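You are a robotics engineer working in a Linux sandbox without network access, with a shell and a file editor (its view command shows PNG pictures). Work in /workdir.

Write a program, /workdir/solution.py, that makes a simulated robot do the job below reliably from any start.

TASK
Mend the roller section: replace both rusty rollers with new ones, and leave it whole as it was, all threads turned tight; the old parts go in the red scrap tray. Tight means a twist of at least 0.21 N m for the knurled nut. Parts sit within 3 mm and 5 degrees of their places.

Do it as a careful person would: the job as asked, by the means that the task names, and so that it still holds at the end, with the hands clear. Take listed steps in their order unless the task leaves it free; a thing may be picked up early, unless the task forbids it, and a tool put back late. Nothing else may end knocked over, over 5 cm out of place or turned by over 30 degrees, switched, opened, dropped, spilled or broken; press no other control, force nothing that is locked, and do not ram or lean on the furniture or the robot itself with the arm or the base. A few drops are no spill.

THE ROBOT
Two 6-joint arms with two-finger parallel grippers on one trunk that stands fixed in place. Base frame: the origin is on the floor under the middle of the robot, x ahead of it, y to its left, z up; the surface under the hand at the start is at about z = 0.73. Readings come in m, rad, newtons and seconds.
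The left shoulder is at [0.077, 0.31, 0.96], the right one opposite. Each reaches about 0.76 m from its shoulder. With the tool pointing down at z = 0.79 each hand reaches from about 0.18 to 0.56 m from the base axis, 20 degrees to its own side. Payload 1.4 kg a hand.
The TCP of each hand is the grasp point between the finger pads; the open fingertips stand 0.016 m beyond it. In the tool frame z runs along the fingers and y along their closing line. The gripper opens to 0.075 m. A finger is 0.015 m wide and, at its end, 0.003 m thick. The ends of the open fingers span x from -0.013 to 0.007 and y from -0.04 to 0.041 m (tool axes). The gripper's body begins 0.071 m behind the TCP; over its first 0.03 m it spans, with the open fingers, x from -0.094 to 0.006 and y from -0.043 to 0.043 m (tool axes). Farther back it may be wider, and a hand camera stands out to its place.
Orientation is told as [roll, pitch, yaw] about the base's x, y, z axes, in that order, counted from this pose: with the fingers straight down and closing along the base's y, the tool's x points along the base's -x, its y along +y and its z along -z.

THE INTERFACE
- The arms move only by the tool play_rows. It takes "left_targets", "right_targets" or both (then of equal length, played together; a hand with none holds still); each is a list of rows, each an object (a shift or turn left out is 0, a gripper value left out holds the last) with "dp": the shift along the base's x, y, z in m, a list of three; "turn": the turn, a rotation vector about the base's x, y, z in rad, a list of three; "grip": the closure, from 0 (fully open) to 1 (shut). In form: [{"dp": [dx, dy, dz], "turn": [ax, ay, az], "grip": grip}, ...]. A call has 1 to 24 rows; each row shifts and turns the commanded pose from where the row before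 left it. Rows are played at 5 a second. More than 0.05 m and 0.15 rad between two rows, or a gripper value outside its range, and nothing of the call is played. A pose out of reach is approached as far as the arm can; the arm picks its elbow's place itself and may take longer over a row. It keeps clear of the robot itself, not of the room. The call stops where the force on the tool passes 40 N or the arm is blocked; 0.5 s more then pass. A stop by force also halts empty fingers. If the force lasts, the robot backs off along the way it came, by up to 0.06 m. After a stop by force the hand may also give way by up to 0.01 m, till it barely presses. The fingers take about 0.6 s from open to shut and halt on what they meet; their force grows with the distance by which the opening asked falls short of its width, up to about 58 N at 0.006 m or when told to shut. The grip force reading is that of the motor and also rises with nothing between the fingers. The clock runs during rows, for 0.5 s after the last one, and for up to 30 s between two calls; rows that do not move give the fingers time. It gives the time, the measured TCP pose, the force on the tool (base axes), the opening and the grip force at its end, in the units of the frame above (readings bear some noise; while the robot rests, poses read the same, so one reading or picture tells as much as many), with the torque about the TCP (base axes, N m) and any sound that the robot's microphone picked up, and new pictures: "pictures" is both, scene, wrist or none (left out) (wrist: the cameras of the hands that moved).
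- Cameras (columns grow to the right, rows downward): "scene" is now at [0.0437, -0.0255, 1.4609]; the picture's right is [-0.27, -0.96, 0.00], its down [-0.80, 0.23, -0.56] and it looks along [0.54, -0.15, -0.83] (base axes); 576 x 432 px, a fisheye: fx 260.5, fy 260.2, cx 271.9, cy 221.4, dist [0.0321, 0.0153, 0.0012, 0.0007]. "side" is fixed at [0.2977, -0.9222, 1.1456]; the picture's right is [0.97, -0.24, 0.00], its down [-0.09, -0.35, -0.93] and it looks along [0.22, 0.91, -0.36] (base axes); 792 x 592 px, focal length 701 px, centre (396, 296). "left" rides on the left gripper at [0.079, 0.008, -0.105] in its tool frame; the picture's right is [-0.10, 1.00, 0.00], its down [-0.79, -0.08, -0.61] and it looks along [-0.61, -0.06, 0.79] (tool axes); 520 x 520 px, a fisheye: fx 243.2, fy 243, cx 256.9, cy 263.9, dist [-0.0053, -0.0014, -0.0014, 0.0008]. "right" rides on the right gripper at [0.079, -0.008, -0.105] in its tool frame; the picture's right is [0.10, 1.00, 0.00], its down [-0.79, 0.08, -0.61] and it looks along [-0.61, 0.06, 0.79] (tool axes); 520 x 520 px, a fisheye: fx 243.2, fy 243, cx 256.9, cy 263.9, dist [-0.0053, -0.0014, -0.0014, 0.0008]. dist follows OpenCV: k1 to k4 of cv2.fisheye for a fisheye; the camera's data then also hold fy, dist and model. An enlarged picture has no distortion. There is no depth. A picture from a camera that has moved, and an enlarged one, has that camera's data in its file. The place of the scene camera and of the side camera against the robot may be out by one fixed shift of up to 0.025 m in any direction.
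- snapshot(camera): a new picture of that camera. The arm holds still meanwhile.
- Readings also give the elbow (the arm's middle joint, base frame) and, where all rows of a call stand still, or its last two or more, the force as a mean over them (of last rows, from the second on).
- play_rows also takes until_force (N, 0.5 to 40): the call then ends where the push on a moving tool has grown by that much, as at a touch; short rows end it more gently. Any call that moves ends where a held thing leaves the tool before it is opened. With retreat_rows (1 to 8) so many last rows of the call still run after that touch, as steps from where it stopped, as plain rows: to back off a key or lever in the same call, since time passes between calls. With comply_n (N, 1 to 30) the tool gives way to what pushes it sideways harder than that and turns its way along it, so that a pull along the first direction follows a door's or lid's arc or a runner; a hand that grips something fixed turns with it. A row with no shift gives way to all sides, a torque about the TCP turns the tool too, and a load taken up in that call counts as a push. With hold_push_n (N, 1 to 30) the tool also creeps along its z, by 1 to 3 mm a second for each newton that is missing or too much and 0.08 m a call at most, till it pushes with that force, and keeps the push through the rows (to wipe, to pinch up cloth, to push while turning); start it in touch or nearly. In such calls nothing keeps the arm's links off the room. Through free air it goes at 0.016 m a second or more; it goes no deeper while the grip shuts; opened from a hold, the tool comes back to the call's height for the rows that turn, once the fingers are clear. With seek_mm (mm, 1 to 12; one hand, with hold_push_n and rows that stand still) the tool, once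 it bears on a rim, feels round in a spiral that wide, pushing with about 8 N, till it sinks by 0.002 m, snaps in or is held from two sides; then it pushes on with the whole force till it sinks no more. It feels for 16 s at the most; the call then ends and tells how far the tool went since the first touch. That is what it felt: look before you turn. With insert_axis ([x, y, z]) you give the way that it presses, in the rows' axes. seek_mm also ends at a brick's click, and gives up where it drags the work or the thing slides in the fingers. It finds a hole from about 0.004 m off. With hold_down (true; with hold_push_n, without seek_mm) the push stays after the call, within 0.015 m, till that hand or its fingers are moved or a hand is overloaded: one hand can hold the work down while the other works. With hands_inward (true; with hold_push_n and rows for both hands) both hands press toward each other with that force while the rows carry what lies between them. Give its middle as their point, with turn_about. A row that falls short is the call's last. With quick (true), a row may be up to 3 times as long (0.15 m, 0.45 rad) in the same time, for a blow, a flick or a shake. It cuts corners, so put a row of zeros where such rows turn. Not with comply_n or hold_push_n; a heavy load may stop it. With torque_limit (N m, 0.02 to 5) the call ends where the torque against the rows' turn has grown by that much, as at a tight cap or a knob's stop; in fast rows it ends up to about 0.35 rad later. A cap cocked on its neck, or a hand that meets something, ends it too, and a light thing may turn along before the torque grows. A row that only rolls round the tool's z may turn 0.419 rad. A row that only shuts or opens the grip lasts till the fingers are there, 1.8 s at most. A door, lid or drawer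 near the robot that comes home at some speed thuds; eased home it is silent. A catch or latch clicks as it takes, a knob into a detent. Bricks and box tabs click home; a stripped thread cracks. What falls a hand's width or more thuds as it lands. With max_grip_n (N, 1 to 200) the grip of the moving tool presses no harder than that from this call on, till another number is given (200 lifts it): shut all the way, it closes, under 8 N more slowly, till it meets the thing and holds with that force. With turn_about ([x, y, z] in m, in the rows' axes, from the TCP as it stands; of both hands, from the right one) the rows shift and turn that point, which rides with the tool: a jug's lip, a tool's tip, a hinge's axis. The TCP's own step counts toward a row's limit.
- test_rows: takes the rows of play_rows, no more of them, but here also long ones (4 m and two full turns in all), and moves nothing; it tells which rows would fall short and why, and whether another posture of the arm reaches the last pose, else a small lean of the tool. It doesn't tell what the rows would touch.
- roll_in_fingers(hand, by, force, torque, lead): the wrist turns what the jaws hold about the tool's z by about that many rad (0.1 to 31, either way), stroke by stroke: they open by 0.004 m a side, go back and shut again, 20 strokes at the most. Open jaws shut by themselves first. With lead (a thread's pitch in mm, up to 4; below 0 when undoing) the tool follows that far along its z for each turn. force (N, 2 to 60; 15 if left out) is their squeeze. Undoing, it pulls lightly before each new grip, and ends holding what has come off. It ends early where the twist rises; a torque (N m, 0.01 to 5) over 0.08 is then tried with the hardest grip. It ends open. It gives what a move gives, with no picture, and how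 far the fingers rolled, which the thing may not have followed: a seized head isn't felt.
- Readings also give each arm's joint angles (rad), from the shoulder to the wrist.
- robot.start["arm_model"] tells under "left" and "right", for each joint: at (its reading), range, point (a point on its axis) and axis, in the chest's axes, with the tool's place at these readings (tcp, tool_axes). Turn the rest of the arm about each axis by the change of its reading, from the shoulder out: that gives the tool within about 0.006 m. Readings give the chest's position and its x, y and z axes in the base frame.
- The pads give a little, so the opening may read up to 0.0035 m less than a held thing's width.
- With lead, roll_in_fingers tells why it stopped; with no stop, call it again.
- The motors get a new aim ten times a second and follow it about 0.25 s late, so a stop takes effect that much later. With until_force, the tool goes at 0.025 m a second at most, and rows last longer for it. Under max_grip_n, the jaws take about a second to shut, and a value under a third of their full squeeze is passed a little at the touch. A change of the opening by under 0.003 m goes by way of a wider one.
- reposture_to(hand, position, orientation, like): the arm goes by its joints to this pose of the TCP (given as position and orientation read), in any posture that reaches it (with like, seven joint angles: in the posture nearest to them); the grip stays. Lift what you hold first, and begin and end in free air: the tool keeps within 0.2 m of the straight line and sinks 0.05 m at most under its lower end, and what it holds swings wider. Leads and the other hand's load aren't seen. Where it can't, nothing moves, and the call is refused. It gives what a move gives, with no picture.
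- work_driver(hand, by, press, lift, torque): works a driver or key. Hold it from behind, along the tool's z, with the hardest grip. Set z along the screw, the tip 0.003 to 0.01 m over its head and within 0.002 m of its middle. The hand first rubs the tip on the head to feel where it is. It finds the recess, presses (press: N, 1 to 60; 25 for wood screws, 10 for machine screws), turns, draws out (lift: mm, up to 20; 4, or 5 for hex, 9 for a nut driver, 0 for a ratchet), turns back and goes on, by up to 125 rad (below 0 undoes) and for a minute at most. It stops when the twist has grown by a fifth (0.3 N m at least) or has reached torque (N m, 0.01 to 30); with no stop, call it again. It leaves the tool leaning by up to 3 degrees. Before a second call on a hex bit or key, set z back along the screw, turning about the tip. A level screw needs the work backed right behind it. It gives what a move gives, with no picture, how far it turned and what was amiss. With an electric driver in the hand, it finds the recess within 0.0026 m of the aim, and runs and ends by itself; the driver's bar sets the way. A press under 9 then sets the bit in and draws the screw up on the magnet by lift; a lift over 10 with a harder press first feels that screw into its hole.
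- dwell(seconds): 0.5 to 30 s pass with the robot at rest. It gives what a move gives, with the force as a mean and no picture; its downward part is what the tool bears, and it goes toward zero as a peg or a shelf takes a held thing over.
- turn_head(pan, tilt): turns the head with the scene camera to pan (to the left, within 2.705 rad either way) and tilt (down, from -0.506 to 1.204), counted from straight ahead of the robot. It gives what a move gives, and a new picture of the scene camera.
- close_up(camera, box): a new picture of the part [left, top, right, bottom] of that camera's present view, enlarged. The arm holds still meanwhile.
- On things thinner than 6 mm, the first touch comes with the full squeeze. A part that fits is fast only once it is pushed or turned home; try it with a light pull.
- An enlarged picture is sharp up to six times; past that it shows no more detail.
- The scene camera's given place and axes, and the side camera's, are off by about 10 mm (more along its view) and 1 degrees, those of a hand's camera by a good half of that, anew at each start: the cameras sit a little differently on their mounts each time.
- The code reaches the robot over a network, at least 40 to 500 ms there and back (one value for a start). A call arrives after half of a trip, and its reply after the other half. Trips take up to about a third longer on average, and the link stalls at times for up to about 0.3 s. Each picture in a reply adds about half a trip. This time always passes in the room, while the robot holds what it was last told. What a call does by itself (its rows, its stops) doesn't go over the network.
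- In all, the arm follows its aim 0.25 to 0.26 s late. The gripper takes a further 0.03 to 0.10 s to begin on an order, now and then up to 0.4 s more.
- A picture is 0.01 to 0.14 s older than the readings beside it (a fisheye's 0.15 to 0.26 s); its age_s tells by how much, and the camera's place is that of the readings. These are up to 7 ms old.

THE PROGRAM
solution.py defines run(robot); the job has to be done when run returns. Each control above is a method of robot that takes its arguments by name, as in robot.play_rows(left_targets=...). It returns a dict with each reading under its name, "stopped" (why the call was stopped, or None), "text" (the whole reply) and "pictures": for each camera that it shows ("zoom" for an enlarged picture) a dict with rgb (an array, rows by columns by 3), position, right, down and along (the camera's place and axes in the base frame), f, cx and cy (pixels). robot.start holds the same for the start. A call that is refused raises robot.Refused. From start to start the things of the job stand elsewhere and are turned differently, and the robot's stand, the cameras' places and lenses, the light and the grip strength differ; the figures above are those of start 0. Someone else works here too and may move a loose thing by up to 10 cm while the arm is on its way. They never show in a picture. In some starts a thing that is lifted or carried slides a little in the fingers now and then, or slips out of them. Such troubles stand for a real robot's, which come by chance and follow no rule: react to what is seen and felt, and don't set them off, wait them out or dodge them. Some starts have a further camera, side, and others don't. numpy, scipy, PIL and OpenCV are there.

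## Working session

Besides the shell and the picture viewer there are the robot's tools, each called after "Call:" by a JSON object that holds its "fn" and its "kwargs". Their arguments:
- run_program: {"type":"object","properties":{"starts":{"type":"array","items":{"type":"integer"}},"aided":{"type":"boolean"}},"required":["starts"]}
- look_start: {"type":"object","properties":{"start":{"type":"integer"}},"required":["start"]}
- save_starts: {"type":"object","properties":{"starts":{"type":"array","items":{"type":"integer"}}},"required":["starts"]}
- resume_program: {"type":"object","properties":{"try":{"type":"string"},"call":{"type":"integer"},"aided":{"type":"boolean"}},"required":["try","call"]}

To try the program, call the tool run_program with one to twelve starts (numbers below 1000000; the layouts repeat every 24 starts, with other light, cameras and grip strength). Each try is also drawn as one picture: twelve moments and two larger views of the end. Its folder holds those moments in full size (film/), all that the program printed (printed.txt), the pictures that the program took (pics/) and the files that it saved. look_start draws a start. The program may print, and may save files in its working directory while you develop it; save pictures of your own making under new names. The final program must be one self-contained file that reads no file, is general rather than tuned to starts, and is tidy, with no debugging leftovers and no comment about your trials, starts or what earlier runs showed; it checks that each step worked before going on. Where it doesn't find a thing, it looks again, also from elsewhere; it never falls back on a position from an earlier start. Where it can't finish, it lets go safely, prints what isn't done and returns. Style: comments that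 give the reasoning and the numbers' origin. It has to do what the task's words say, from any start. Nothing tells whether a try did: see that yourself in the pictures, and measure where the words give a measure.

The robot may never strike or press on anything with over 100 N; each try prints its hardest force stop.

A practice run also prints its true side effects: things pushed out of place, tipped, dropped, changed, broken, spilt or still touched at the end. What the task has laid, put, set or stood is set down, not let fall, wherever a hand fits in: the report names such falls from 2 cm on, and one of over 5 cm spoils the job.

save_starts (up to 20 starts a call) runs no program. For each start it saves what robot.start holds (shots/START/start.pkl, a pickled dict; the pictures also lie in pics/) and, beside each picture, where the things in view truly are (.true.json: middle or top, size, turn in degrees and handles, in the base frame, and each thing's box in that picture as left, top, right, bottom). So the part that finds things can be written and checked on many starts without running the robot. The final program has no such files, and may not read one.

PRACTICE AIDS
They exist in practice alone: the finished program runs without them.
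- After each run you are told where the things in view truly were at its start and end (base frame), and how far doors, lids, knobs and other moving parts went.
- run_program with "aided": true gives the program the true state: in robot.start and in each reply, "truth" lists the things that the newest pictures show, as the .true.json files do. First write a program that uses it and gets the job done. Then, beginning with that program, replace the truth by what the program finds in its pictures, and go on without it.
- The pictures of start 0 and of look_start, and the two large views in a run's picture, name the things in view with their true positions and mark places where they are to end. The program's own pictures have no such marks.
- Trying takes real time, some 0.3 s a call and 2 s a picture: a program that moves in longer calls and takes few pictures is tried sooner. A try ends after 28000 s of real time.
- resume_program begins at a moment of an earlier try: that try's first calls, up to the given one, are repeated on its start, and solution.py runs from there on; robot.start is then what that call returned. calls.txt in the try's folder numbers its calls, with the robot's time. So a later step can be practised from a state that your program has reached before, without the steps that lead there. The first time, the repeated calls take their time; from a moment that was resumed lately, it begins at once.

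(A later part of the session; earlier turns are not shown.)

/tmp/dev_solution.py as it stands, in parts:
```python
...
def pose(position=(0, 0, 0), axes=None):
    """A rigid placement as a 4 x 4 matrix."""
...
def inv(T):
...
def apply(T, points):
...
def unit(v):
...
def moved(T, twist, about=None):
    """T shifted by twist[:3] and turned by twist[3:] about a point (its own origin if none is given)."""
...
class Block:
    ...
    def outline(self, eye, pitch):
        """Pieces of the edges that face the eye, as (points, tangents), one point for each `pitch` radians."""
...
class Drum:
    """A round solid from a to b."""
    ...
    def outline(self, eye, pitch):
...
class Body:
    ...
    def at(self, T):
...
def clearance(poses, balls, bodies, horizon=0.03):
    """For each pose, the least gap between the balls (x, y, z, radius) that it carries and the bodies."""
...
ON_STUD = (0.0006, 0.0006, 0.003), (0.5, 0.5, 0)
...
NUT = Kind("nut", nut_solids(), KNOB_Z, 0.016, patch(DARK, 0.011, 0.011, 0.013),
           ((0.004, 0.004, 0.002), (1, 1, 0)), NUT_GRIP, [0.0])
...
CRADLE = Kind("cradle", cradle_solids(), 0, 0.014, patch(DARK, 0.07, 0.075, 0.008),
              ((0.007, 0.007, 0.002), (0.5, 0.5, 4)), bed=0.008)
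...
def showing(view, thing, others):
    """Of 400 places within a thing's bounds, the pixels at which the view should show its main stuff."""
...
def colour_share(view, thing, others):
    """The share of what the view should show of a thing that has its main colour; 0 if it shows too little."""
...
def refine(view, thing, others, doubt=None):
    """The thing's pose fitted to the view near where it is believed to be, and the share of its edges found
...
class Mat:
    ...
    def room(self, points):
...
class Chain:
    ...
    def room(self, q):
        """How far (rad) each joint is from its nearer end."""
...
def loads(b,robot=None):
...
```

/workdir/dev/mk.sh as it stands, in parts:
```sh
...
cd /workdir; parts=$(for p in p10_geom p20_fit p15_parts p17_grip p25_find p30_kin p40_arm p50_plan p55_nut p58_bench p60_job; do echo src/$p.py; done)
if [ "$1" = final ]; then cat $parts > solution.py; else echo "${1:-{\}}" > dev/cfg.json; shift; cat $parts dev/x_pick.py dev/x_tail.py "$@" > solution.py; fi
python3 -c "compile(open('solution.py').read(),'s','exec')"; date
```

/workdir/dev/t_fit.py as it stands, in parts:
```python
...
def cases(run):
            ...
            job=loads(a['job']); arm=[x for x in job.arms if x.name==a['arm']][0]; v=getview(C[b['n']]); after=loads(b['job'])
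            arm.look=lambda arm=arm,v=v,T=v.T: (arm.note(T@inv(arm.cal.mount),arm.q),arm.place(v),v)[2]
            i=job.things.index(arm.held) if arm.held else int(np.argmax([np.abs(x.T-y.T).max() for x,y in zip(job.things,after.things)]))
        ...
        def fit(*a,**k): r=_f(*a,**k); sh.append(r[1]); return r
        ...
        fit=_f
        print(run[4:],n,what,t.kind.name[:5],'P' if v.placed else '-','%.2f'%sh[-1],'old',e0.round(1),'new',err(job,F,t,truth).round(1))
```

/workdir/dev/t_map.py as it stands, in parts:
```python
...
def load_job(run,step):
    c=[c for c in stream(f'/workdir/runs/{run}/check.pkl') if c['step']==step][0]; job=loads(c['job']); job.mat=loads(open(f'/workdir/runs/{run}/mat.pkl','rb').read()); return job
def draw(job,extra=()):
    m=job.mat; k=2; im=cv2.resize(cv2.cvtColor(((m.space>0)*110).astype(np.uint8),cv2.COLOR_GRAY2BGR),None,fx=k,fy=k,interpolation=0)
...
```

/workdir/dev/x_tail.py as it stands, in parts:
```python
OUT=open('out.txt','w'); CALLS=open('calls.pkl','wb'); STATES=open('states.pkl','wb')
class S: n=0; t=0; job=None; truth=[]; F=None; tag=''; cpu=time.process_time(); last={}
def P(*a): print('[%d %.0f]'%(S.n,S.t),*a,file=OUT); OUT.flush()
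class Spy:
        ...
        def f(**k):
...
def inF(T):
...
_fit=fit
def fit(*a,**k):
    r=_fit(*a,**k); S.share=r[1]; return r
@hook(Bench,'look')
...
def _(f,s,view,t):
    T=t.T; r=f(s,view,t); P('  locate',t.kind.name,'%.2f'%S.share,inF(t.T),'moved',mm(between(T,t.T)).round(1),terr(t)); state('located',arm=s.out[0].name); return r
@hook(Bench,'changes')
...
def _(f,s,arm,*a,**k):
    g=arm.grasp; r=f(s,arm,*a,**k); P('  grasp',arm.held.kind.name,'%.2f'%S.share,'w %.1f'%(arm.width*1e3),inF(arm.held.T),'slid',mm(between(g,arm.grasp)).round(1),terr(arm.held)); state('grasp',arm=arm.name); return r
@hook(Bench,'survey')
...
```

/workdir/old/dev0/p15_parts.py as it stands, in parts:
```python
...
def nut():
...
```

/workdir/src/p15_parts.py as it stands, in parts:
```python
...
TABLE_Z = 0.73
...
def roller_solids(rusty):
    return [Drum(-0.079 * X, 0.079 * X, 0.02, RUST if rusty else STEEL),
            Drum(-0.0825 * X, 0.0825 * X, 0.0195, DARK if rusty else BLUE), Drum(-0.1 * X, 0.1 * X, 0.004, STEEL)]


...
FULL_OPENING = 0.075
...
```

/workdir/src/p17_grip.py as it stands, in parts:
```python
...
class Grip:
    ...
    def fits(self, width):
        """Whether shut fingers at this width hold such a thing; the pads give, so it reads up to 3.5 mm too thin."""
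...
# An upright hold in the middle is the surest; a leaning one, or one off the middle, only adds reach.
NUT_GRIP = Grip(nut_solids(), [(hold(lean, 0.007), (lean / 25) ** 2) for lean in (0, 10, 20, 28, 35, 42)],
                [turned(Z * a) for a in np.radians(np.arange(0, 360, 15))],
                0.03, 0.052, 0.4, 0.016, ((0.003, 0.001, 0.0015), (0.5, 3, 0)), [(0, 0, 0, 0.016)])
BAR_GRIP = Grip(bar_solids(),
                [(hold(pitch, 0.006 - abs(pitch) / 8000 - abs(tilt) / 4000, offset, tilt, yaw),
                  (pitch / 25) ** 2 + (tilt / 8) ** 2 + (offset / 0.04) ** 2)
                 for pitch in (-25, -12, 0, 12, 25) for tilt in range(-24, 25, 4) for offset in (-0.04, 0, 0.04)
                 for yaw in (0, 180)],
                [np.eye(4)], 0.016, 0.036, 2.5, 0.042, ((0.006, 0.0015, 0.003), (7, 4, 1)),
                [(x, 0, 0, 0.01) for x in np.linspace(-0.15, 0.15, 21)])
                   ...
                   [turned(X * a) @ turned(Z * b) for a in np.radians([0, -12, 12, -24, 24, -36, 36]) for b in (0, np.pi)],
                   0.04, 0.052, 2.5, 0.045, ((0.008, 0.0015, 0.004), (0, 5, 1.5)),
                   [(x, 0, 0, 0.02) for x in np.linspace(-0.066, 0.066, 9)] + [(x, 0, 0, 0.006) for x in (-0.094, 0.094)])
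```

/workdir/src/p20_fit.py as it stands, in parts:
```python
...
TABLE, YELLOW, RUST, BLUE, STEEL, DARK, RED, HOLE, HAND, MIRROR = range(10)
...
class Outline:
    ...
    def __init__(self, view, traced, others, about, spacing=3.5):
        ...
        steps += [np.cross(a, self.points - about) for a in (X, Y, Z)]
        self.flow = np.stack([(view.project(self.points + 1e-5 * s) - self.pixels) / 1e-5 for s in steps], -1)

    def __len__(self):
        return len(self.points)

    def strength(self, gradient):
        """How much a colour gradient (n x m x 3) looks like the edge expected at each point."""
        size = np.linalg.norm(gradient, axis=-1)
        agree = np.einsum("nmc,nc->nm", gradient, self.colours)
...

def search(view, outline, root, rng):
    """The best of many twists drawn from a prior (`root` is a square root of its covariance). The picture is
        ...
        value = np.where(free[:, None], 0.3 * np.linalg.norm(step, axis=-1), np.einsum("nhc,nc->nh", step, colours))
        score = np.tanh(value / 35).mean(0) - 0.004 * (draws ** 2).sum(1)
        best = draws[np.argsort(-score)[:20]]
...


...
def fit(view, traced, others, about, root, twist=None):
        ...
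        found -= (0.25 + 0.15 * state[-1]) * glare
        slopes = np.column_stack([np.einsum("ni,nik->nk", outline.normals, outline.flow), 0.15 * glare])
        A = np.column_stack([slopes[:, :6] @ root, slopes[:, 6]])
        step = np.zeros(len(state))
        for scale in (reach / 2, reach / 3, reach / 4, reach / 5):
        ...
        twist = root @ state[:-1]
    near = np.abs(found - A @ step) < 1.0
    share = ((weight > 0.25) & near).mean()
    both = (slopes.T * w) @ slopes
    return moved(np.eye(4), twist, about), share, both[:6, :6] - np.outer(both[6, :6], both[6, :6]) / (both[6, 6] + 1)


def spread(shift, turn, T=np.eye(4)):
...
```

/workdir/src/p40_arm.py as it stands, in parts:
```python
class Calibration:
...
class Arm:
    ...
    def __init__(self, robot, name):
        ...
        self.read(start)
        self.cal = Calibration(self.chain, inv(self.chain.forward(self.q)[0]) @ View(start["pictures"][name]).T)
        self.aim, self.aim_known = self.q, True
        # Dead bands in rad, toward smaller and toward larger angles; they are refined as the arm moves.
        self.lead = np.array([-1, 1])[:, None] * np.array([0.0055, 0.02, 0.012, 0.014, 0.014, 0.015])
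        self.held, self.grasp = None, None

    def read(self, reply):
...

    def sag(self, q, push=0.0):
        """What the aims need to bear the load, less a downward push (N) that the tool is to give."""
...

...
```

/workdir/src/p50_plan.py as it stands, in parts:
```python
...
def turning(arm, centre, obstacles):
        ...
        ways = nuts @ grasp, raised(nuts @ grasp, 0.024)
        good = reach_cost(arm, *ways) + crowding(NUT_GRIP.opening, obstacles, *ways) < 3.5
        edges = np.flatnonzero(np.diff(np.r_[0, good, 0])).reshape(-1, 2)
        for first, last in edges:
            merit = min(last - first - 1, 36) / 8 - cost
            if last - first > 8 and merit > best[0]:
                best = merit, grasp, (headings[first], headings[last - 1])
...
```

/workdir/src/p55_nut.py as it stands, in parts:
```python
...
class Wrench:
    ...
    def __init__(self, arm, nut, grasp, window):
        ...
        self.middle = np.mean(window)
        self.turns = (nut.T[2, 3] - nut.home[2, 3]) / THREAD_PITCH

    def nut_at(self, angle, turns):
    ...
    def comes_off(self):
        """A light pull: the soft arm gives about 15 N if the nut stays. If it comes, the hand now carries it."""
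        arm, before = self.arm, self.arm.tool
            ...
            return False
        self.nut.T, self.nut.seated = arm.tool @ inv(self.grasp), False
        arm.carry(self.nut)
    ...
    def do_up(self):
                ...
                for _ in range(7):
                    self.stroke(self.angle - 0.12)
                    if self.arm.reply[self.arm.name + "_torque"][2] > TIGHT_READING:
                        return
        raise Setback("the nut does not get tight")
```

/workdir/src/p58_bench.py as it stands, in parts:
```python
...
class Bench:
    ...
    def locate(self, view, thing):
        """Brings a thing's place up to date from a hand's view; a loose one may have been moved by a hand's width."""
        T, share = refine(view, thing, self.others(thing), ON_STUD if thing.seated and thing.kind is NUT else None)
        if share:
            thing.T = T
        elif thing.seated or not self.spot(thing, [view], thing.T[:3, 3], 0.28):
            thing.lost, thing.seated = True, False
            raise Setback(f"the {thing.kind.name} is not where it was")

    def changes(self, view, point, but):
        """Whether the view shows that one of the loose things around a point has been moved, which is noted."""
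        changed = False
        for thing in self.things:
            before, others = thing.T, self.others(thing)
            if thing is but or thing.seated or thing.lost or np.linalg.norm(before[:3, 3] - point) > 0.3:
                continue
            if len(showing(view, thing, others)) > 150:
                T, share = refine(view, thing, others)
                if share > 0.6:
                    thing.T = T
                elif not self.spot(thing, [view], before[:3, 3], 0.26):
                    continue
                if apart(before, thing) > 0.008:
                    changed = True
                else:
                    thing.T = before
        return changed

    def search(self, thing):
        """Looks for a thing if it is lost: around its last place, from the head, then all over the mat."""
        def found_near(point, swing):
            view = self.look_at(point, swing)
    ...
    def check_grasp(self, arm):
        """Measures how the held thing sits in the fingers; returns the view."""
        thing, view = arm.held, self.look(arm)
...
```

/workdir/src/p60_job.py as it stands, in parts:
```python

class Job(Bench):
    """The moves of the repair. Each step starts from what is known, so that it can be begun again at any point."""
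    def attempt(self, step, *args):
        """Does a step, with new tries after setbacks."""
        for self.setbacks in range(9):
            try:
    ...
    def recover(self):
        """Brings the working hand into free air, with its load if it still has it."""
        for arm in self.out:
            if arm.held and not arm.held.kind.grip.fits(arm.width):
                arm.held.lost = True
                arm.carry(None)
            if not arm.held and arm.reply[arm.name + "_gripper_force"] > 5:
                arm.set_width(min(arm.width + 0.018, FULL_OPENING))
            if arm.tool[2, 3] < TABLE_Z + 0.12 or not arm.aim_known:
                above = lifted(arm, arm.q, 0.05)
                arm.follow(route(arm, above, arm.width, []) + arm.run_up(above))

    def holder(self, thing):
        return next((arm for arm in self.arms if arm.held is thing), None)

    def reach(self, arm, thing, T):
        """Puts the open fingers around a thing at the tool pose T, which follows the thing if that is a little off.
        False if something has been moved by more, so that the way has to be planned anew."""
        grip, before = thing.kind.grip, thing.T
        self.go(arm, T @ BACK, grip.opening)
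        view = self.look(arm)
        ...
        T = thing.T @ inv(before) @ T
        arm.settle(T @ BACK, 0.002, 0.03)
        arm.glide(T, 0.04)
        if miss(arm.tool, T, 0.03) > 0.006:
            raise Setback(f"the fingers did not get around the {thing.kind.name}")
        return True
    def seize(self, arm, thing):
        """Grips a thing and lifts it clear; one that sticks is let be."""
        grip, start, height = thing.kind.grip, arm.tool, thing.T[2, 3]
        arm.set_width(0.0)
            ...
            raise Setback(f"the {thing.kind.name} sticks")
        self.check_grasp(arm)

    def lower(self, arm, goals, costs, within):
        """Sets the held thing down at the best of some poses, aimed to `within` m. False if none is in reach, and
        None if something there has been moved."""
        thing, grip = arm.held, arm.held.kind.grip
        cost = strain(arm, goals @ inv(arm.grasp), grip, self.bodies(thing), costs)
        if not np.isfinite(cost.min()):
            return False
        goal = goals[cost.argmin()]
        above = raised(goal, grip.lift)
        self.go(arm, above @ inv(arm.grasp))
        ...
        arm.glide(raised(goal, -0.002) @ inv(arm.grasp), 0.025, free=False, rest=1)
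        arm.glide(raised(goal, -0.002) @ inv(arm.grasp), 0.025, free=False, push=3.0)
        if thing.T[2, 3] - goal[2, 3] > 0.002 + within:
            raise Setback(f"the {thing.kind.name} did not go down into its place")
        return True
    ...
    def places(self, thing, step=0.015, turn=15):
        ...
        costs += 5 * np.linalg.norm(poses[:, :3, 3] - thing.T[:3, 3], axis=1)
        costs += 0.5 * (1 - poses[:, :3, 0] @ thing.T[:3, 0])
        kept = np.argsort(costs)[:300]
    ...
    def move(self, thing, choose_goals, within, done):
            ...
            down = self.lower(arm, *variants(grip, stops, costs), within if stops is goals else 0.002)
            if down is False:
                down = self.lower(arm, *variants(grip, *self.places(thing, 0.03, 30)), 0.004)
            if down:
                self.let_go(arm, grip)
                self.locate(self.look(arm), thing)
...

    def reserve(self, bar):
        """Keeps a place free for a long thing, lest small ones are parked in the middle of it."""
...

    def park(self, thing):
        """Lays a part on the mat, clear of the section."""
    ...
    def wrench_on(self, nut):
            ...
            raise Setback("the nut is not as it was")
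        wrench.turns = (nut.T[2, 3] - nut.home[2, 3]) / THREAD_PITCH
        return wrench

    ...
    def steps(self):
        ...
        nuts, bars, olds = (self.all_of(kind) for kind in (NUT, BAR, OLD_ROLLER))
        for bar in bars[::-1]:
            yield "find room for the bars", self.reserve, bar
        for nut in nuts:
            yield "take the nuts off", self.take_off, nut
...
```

View /tmp/o.png

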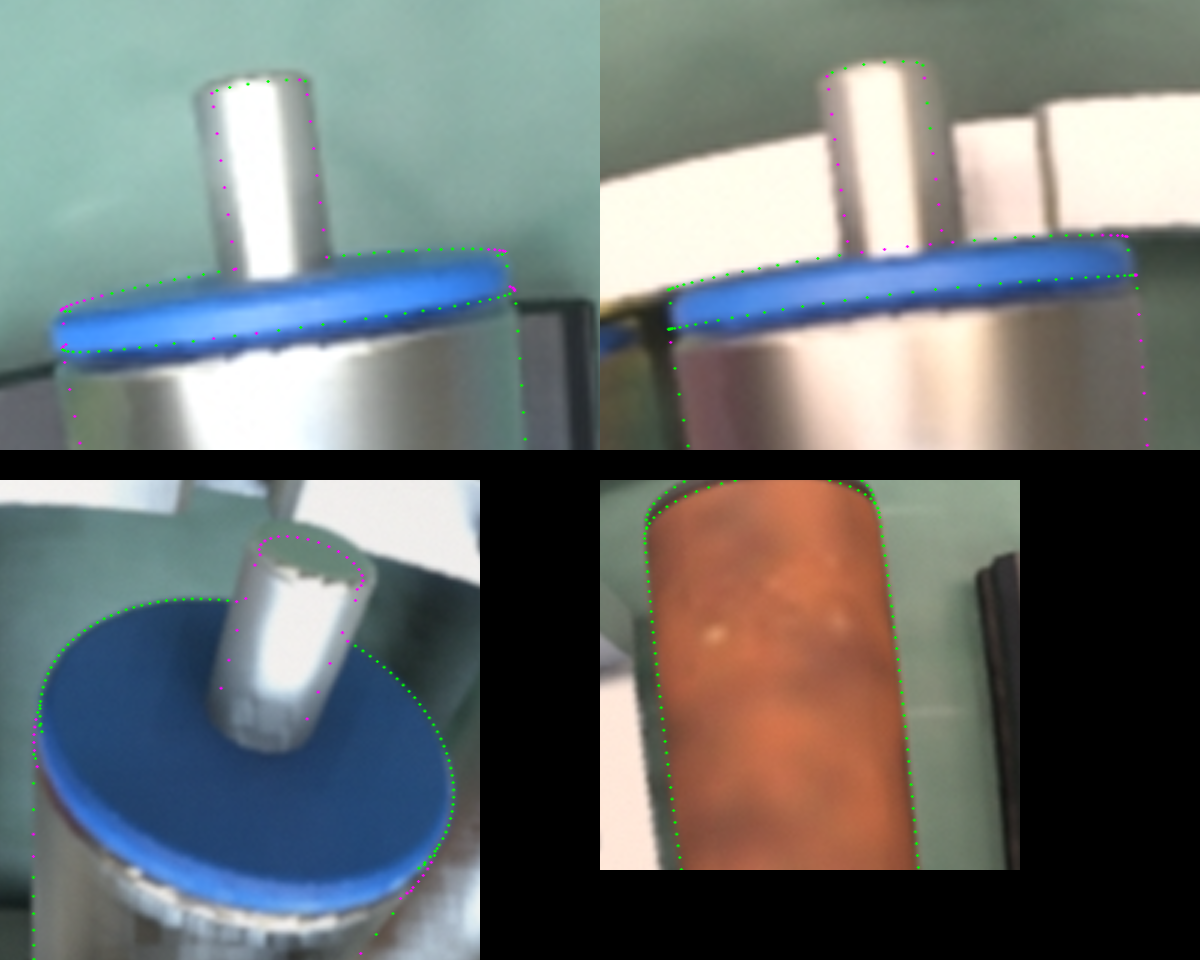

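```bash
cd /workdir; cat > /tmp/ed.py <<'E'
def ed(p,*pairs):
    p='/workdir/'+p; s=open(p).read()
    for a,b in zip(pairs[::2],pairs[1::2]):
        if isinstance(a,tuple):
            i=s.index(a[0]); j=s.index(a[1],i) if a[1] else len(s); s=s[:i]+b+s[j:]
        else:
            assert s.count(a)==1,(p,s.count(a),a[:60]); s=s.replace(a,b)
    open(p,'w').write(s)
E
cp /tmp/ed.py dev/ed.py; python3 - <<'E'
exec(open('/workdir/dev/ed.py').read())
ed('src/p15_parts.py',
'Drum(-0.079 * X, 0.079 * X, 0.02,','Drum(-0.078 * X, 0.078 * X, 0.02,',
'Drum(-0.1 * X, 0.1 * X, 0.004, STEEL)','Drum(-0.1 * X, 0.1 * X, 0.005, STEEL)')
ed('src/p20_fit.py',
'''for s in steps], -1)
''','''for s in steps], -1)
        self.slopes = np.einsum("ni,nik->nk", self.normals, self.flow)
        # Edges of a known colour are the surer ones. And since the sides of a long thing fit even if it has slid
        # along itself, the few edges that run across it count up to as much as all the rest.
        across = (self.slopes[:, :3] @ traced[0].T[:3, 0]) ** 2
        across = np.minimum(across * len(across) / (across.sum() + 1e-9), 8)
        self.counts = np.where(self.free, 0.4, 1) * (1 + across)
''',
'score = np.tanh(value / 35).mean(0) - 0.004','score = np.average(np.tanh(value / 35), 0, outline.counts[pick]) - 0.004',
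'''        slopes = np.column_stack([np.einsum("ni,nik->nk", outline.normals, outline.flow), 0.15 * glare])
        A = np.column_stack([slopes[:, :6] @ root, slopes[:, 6]])
''','''        slopes, A = (np.column_stack([part, 0.15 * glare]) for part in (outline.slopes, outline.slopes @ root))
''',
'''    near = np.abs(found - A @ step) < 1.0
    share = ((weight > 0.25) & near).mean()
''','''    share = np.average((weight > 0.25) & (np.abs(found - A @ step) < 1.0), weights=outline.counts)
''')
ed('src/p17_grip.py',
'(lean / 25) ** 2) for lean in (0, 10, 20, 28, 35, 42)]','(lean / 30) ** 2) for lean in (0, 10, 20, 28, 35, 42, 47)]',
'((0.003, 0.001, 0.0015), (0.5, 3, 0))','((0.003, 0, 0.002), (0, 3, 0))',
'''(pitch / 25) ** 2 + (tilt / 8) ** 2 + (offset / 0.04) ** 2)
                 for pitch in (-25, -12, 0, 12, 25) for tilt in range(-24, 25, 4) for offset in (-0.04, 0, 0.04)
                 for yaw in (0, 180)],''','''(pitch / 25) ** 2 + (tilt / 5) ** 2 + (offset / 0.04) ** 2)
                 for pitch in (-28, -20, -12, 0, 12, 24, 32, 38) for tilt in range(-18, 19, 3)
                 for offset in (-0.04, 0, 0.04) for yaw in (0, 180)],''',
'((0.006, 0.0015, 0.003), (7, 4, 1))','((0.006, 0, 0.003), (4, 4, 0))',
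'((0.008, 0.0015, 0.004), (0, 5, 1.5))','((0.008, 0, 0.004), (0, 5, 0))')
ed('src/p40_arm.py',
'''        self.cal = Calibration(self.chain, inv(''','''        self.held, self.grasp = None, None
        self.cal = Calibration(self.chain, inv(''',
'''0.014, 0.014, 0.015])
        self.held, self.grasp = None, None
''','''0.014, 0.014, 0.015])
''',
'''    def sag(self''','''    def rest(self):
        """Waits for steady readings; they swing for a moment when the hand strains against something fixed."""
        for _ in range(4):
            before = self.tool
            self.read(self.robot.dwell(seconds=0.5))
            if miss(before, self.tool, 0.03) < 0.001:
                break
        if self.held:
            self.held.T = self.tool @ self.grasp

    def sag(self''')
ed('src/p50_plan.py',
'''        good = reach_cost(arm, *ways) + crowding(NUT_GRIP.opening, obstacles, *ways) < 3.5
        edges = np.flatnonzero(np.diff(np.r_[0, good, 0])).reshape(-1, 2)
        for first, last in edges:
            merit = min(last - first - 1, 36) / 8 - cost
''','''        awkward = reach_cost(arm, *ways) + crowding(NUT_GRIP.opening, obstacles, *ways)
        for first, last in np.flatnonzero(np.diff(np.r_[0, awkward < 3.5, 0])).reshape(-1, 2):
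            merit = min(last - first - 1, 36) / 8 - cost - 2 * np.median(awkward[first:last])
''')
ed('src/p55_nut.py',
'self.turns = (nut.T[2, 3] - nut.home[2, 3]) / THREAD_PITCH\n','''self.turns = 0.0
        self.gauge()

    def gauge(self):
        """Takes the number of turns that the nut is off its seat from its height."""
        self.turns = np.clip((self.nut.T[2, 3] - self.nut.home[2, 3]) / THREAD_PITCH, 0, THREAD_TURNS)
''',
('        """A light pull','        self.nut.T, self.nut.seated'),'''        """A light pull: the soft arm gives 5 to 20 N if the nut stays. If it comes, the hand now carries it."""
        arm = self.arm
        arm.rest()
        before = arm.tool
        arm.glide(raised(before, 0.022), 0.04, free=False)
        arm.rest()
        if arm.tool[2, 3] - before[2, 3] < 0.01:
            arm.glide(before, 0.02, free=False, rest=1)
            return False
''',
'''                    self.stroke(self.angle - 0.12)
''','''                    self.stroke(self.angle - 0.12)
                    self.arm.rest()
''')
ed('src/p58_bench.py',
('        T, share = refine(view, thing, self.others(thing), ON_STUD if thing.seated','    def search('),'''        T, share = refine(view, thing, self.others(thing), ON_STUD if thing.seated and thing.kind is NUT else None)
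        if share < 0.65 and not thing.seated and self.spot(thing, [view], thing.T[:3, 3], 0.28):
            found, better = refine(view, thing, self.others(thing))
            T, share = (found if better else thing.T, 1.0) if better >= share else (T, share)
        if not share:
            thing.lost, thing.seated = True, False
            raise Setback(f"the {thing.kind.name} is not where it was")
        thing.T = T

    def changes(self, view, point, but):
        """Whether the view shows that one of the loose things around a point has been moved, which is noted."""
        changed = False
        for thing in self.things:
            before, others = thing.T, self.others(thing)
            if thing is but or thing.seated or thing.lost or np.linalg.norm(before[:3, 3] - point) > 0.3:
                continue
            if len(showing(view, thing, others)) > 100:
                T, share = refine(view, thing, others)
                if share > 0.6:
                    thing.T = T
                elif colour_share(view, thing, others) < 0.85:
                    self.spot(thing, [view], before[:3, 3], 0.26)
                if apart(before, thing) > (0.02 if thing.kind is CRADLE else 0.008):
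                    changed = True
                else:
                    thing.T = before
        return changed

''',
('        """Measures how the held thing sits',None),'''        """Measures how the held thing sits in the fingers, and returns the view. The fingers keep it centred and
        square between them; it has slid only if a wider search fits clearly better than its last place does."""
        thing, view = arm.held, self.look(arm)
        tool, others = arm.tool, self.others(thing)
        skew = np.cross(thing.T[:3, 0], unit(np.cross(tool[:3, 1], np.cross(thing.T[:3, 0], tool[:3, 1]))))
        thing.T = moved(thing.T, np.r_[0, 0, 0, skew])
        thing.T = pose(-tool[:3, 1] * apply(inv(tool), thing.T[:3, 3])[1]) @ thing.T
        best = np.eye(4), 0.0
        for scale, first, margin in ((0.5, np.zeros(6), 0), (1, None, 0.06), (2.5, None, 0.12)):
            root = scale * spread(*thing.kind.grip.slide, tool) + spread(0.0006, 0.4, tool)
            root[:3] += np.cross(root[3:].T, thing.T[:3, 3] - tool[:3, 3]).T
            motion, share, _ = fit(view, [thing], others, thing.T[:3, 3], root, first)
            if share - margin > best[1]:
                best = motion, share - margin
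            if best[1] > 0.8:
                break
        if best[1] < 0.35:
            raise Setback(f"the {thing.kind.name} does not show in the fingers as it should")
        thing.T = best[0] @ thing.T
        arm.carry(thing)
        return view
''')
ed('src/p60_job.py',
('        """Brings the working hand into','    def holder('),'''        """Brings the working hand into free air, with its load if it still has it."""
        for arm in self.out:
            arm.rest()
            if arm.held and not arm.held.kind.grip.fits(arm.width):
                arm.held.lost = True
                arm.carry(None)
            if not arm.held and arm.reply[arm.name + "_gripper_force"] > 5:
                arm.set_width(min(arm.width + 0.018, FULL_OPENING))
            if arm.tool[2, 3] < TABLE_Z + 0.12 or not arm.aim_known:
                above, height = lifted(arm, arm.q, 0.05), arm.tool[2, 3]
                try:
                    arm.follow(route(arm, above, arm.width, []) + arm.run_up(above))
                finally:
                    if arm.held and arm.tool[2, 3] < min(height + 0.015, TABLE_Z + 0.11):
                        # What keeps the load from rising also bears it.
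                        arm.held.lost = True
                        arm.carry(None)

''',
'''        arm.settle(T @ BACK, 0.002, 0.03)
        arm.glide(T, 0.04)
        if miss(arm.tool, T, 0.03) > 0.006:
''','''        arm.settle(T @ BACK, 0.004, 0.03)
        arm.glide(T, 0.04)
        if miss(arm.tool, T, 0.03) < 0.008:
            arm.settle(T, 0.002, 0.03, 2)
        if miss(arm.tool, T, 0.03) > 0.005:
''',
('        grip, start, height = thing.kind','    def lower('),'''        grip, start, was = thing.kind.grip, arm.tool, (thing.T, thing.seated)
        arm.set_width(0.0)
        if not grip.fits(arm.width):
            raise Setback(f"the fingers did not close on the {thing.kind.name}")
        arm.carry(thing)
        thing.seated = False
        arm.glide(raised(arm.tool, grip.lift), 0.03, free=False)
        arm.rest()
        if thing.T[2, 3] - was[0][2, 3] < 0.5 * grip.lift:
            arm.glide(start, 0.03, free=False)
            self.let_go(arm, grip)
            thing.T, thing.seated = was
            raise Setback(f"the {thing.kind.name} sticks")
        self.check_grasp(arm)

''',
'''        goal = goals[cost.argmin()]
''','''        # Should the pictures mislead by a little, later tries aim a little beside the goal.
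        goal = goals[cost.argmin()] @ pose(NUDGES[self.setbacks])
''',
'''push=3.0)
''','''push=3.0)
        arm.rest()
''',
'''class Job(Bench):''','''NUDGES = 0.001 * np.array([(0, 0, 0), (0, 0, 0), (2, 0, 0), (-2, 0, 0), (0, 0, 0), (0, 1.5, 0), (0, -1.5, 0),
                           (3.5, 0, 0), (-3.5, 0, 0), (0, 0, 0)])


class Job(Bench):''',
'for self.setbacks in range(9):','for self.setbacks in range(len(NUDGES)):',
'''        costs += 0.5 * (1''','''        costs += 20 * np.maximum(0, np.min([np.linalg.norm(poses[:, :2, 3] - arm.chain.base[:2], axis=1)
                                            for arm in self.arms], 0) - 0.45)
        costs += 0.5 * (1''',
'''            if down:
''','''            if down is False:
                raise Setback(f"the {thing.kind.name} can't be set down as it is held")
            if down:
''',
('    def reserve(','    def park('),'''    def reserve(self, bars):
        """Keeps places free for both bars, lest the first one or a nut is parked where it leaves no room."""
        options = []
        for bar in bars:
            poses, costs = self.places(bar)
            others = self.bodies(bar, *self.all_of(NUT))
            costs += np.min([best_holds(arm, BAR_GRIP, bar.T[None], [0], poses, others)[0] for arm in self.arms], 0)
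            options.append((poses, np.minimum(costs, 99)))
        (firsts, first_costs), (seconds, second_costs) = options
        gaps = np.array([clearance(seconds, BAR_GRIP.balls, [bars[0].at(T)], 0.06) for T in firsts])
        total = first_costs[:, None] + second_costs + np.where(gaps > 0.02, (0.025 / gaps.clip(0.02)) ** 2, 99)
        i, j = np.unravel_index(total.argmin(), total.shape)
        self.reserved = {bars[0]: bars[0].at(firsts[i]), bars[1]: bars[1].at(seconds[j])}

''',
'        wrench.turns = (nut.T[2, 3] - nut.home[2, 3]) / THREAD_PITCH\n','        wrench.gauge()\n',
'''        arm.carry(None)
        nut.seated = True
''','''        self.check_grasp(arm)
        off = nut.T[:3, 3] - starts[0, :3, 3]
        if off[2] > 0.003 or np.linalg.norm(off[:2]) > 0.003:
            raise Setback("the nut did not slip over its stud")
        arm.carry(None)
        nut.seated = True
''',
'''        for bar in bars[::-1]:
            yield "find room for the bars", self.reserve, bar
''','''        yield "find room for the bars", self.reserve, bars
''')
ed('dev/x_tail.py',"'w %.1f'%(arm.width*1e3),inF(arm.held.T)","'w %.1f'%(arm.width*1e3),inF(arm.held.T)",
"    r=_fit(*a,**k); S.share=r[1]; return r","    r=_fit(*a,**k); S.share=r[1]; S.shares.append(r[1]); return r",
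"class S: n=0;","class S: shares=[]; n=0;",
"    g=arm.grasp; r=f(s,arm,*a,**k); P('  grasp',arm.held.kind.name,'%.2f'%S.share,","    g=arm.grasp; S.shares=[]; r=f(s,arm,*a,**k); P('  grasp',arm.held.kind.name,'/'.join('%.0f'%(100*x) for x in S.shares[2:]),",
"    T=t.T; r=f(s,view,t); P('  locate',t.kind.name,'%.2f'%S.share,","    T=t.T; S.shares=[]; r=f(s,view,t); P('  locate',t.kind.name,'/'.join('%.0f'%(100*x) for x in S.shares),")
ed('dev/t_fit.py',"            arm.look=lambda","""            job.mat=loads(open(f'/workdir/runs/{run}/mat.pkl','rb').read())
            arm.look=lambda""","'%.2f'%sh[-1]","'/'.join('%.0f'%(100*x) for x in sh[2:len(sh)//2])")
E
python3 dev/t_fit.py new 012_start10 012_start1 | cut -c1-130 | head -24; python3 dev/t_fit.py rusty 012_start1 | cut -c1-130 | head -12
```

```text
start10 282 located new r P 75 old [ 0.1 -0.4 -1.7  0.5] new [ 0.5 -0.4 -1.3  0.3]
start10 287 grasp new r P 76/77/77 old [ 0.3 -0.  -0.5  0.4] new [ 0.6 -0.  -0.7  0.3]
start10 289 grasp new r P 77/78/78 old [-0.1  0.9 -0.7 -0.1] new [-0.4  0.8 -0.6 -0.4]
start10 293 grasp new r P 65/65/68 old [-0.5 -1.3 -0.2  0.7] new [-0.8 -0.7  0.1  0.5]
start10 302 located new r P 61/9/4/2/8/9 old [-0.9  1.6 -0.2 -0.4] new [-0.2  1.4  0.  -0.3]
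start10 305 located new r P 87 old [-0.4 -0.9 -1.   0.4] new [-0.2 -0.7 -0.2  0.3]
start10 312 grasp new r P 49 old [1.5 0.4 1.1 0.6] new [1.  0.3 0.8 0.5]
start10 315 grasp new r P 84 old [ 1.   0.3  0.  -0.1] new [ 1.1  0.3 -0.1 -0.2]
start10 317 grasp new r P 87 old [ 0.1 -0.3 -1.1 -0. ] new [ 0.2 -0.2 -0.8 -0.1]
start10 324 located new r P 85 old [-0.2 -1.  -0.5 -0.2] new [-0.1 -0.7 -0.3 -0.2]
start10 326 located new r P 82 old [-0.2 -0.8 -0.2 -0.2] new [-0.2 -0.5  0.3 -0.2]
start10 330 grasp new r P 88 old [ 0.5 -0.3 -1.1 -0.1] new [ 0.9 -0.1 -0.3 -0.1]
start10 332 grasp new r P 86 old [ 0.8 -0.6 -0.3 -0.1] new [ 0.8 -0.4  0.5 -0.1]
start10 335 grasp new r P 73/71/71 old [ 0.1  0.9 -1.7  0. ] new [ 0.3  0.8 -0.4 -0. ]
start10 342 located new r P 73 old [ 1.  -1.4 -0.6 -0.3] new [-0.5 -1.1  0.4 -0.3]
start1 178 located new r P 81 old [ 3.1 -0.3 -2.8 -0.3] new [ 3.3 -0.2 -2.7 -0.2]
start1 185 grasp new r P 78/75/78 old [ 0.7  0.9 -2.9 -0.2] new [ 0.1  1.2  0.3 -0.1]
start1 187 grasp new r P 78/80/74 old [ 0.9 -0.3  0.4 -0.3] new [ 0.7 -0.2  0.6 -0.3]
start1 191 grasp new r P 84 old [1.2 0.7 0.2 0.1] new [1.1 0.6 0.3 0. ]
start1 198 located new r P 71 old [-0.8  0.4  0.8 -0. ] new [-1.6  0.2  0.9 -0.1]
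start1 203 located new r P 80 old [-2.2 -3.5 -2.1 -0.8] new [-2.1 -3.3 -1.7 -0.8]
start1 205 located new r P 67 old [-2.8 -3.  -4.3 -1. ] new [-2.7 -2.7 -2.2 -0.8]
start1 209 grasp new r P 57/64/47 old [-1.8 -3.3 -2.2 -0.1] new [-3.4 -3.8 -5.7 -0.1]
start1 211 grasp new r P 59/59/61 old [-1.6 -4.3  8.8  2.1] new [-0.3 -1.1 -0.3 -1.3]
start1 139 grasp rusty P 72/56/55 old [-4.8 -0.2 -0.9  0.1] new [ 0.2 -0.2 -0.2 -0.1]
start1 141 grasp rusty P 27/84 old [ 1.4 -1.   0.2 -0.3] new [ 1.  -1.3 -0.2 -0.2]
start1 143 grasp rusty P 82 old [ 0.4 -3.  -0.3 -0.4] new [ 0.3 -3.4 -0.5 -0.3]
start1 148 located rusty P 74 old [ 0.7 -3.2 -0.6 -0.3] new [ 0.6 -3.7 -0.8 -0.4]
start1 159 grasp rusty P 76/77/76 old [ 0.7 -0.5 -0.7  0. ] new [ 0.3 -0.6  0.6 -0.1]
start1 161 grasp rusty P 78/79/79 old [ 1.4 -2.5 -0.2 -0.2] new [ 1.3 -3.   0.1 -0.2]
start1 163 grasp rusty P 78/80/80 old [ 1.4 -3.3  0.1  0.6] new [ 1.2 -3.6  0.4  0.6]
```

```bash
cd /workdir; ls; ls dev src; wc -l src/*; cat dev/mk.sh; cat dev/o.sh
```

```text
dev
old
pics
runs
shots
solution.py
src
start0
tmp
dev:
cfg.json
dw.py
e4.py
e5.py
e6.py
ed.py
mk.sh
mock.py
o.sh
replay.py
t_fit.py
t_map.py
t_survey.py
x_log.py
x_pick.py
x_tail.py

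src:
p10_geom.py
p15_parts.py
p17_grip.py
p20_fit.py
p25_find.py
p30_kin.py
p40_arm.py
p50_plan.py
p55_nut.py
p58_bench.py
p60_job.py
  235 src/p10_geom.py
   93 src/p15_parts.py
   46 src/p17_grip.py
  182 src/p20_fit.py
  199 src/p25_find.py
   57 src/p30_kin.py
  280 src/p40_arm.py
  173 src/p50_plan.py
  105 src/p55_nut.py
  241 src/p58_bench.py
  309 src/p60_job.py
 1920 total
#!/bin/bash
# mk.sh 'json cfg' [extra files] : dev build ; mk.sh final : clean build
cd /workdir; parts=$(for p in p10_geom p20_fit p15_parts p17_grip p25_find p30_kin p40_arm p50_plan p55_nut p58_bench p60_job; do echo src/$p.py; done)
if [ "$1" = final ]; then cat $parts > solution.py; else echo "${1:-{\}}" > dev/cfg.json; shift; cat $parts dev/x_pick.py dev/x_tail.py "$@" > solution.py; fi
python3 -c "compile(open('solution.py').read(),'s','exec')"; date
#!/bin/bash
# o.sh run from to
grep -v -e "allow a turn about the tool's z of\", \[[-0-9., ]*\])\]$" -e "'taken'" -e "of its own" /workdir/runs/$1/out.txt | awk -v a=${2:-0} -v b=${3:-9999} '{n=substr($1,2)+0; if (substr($1,1,1)!="[" || (n>=a && n<=b)) print}' | cut -c1-175
```

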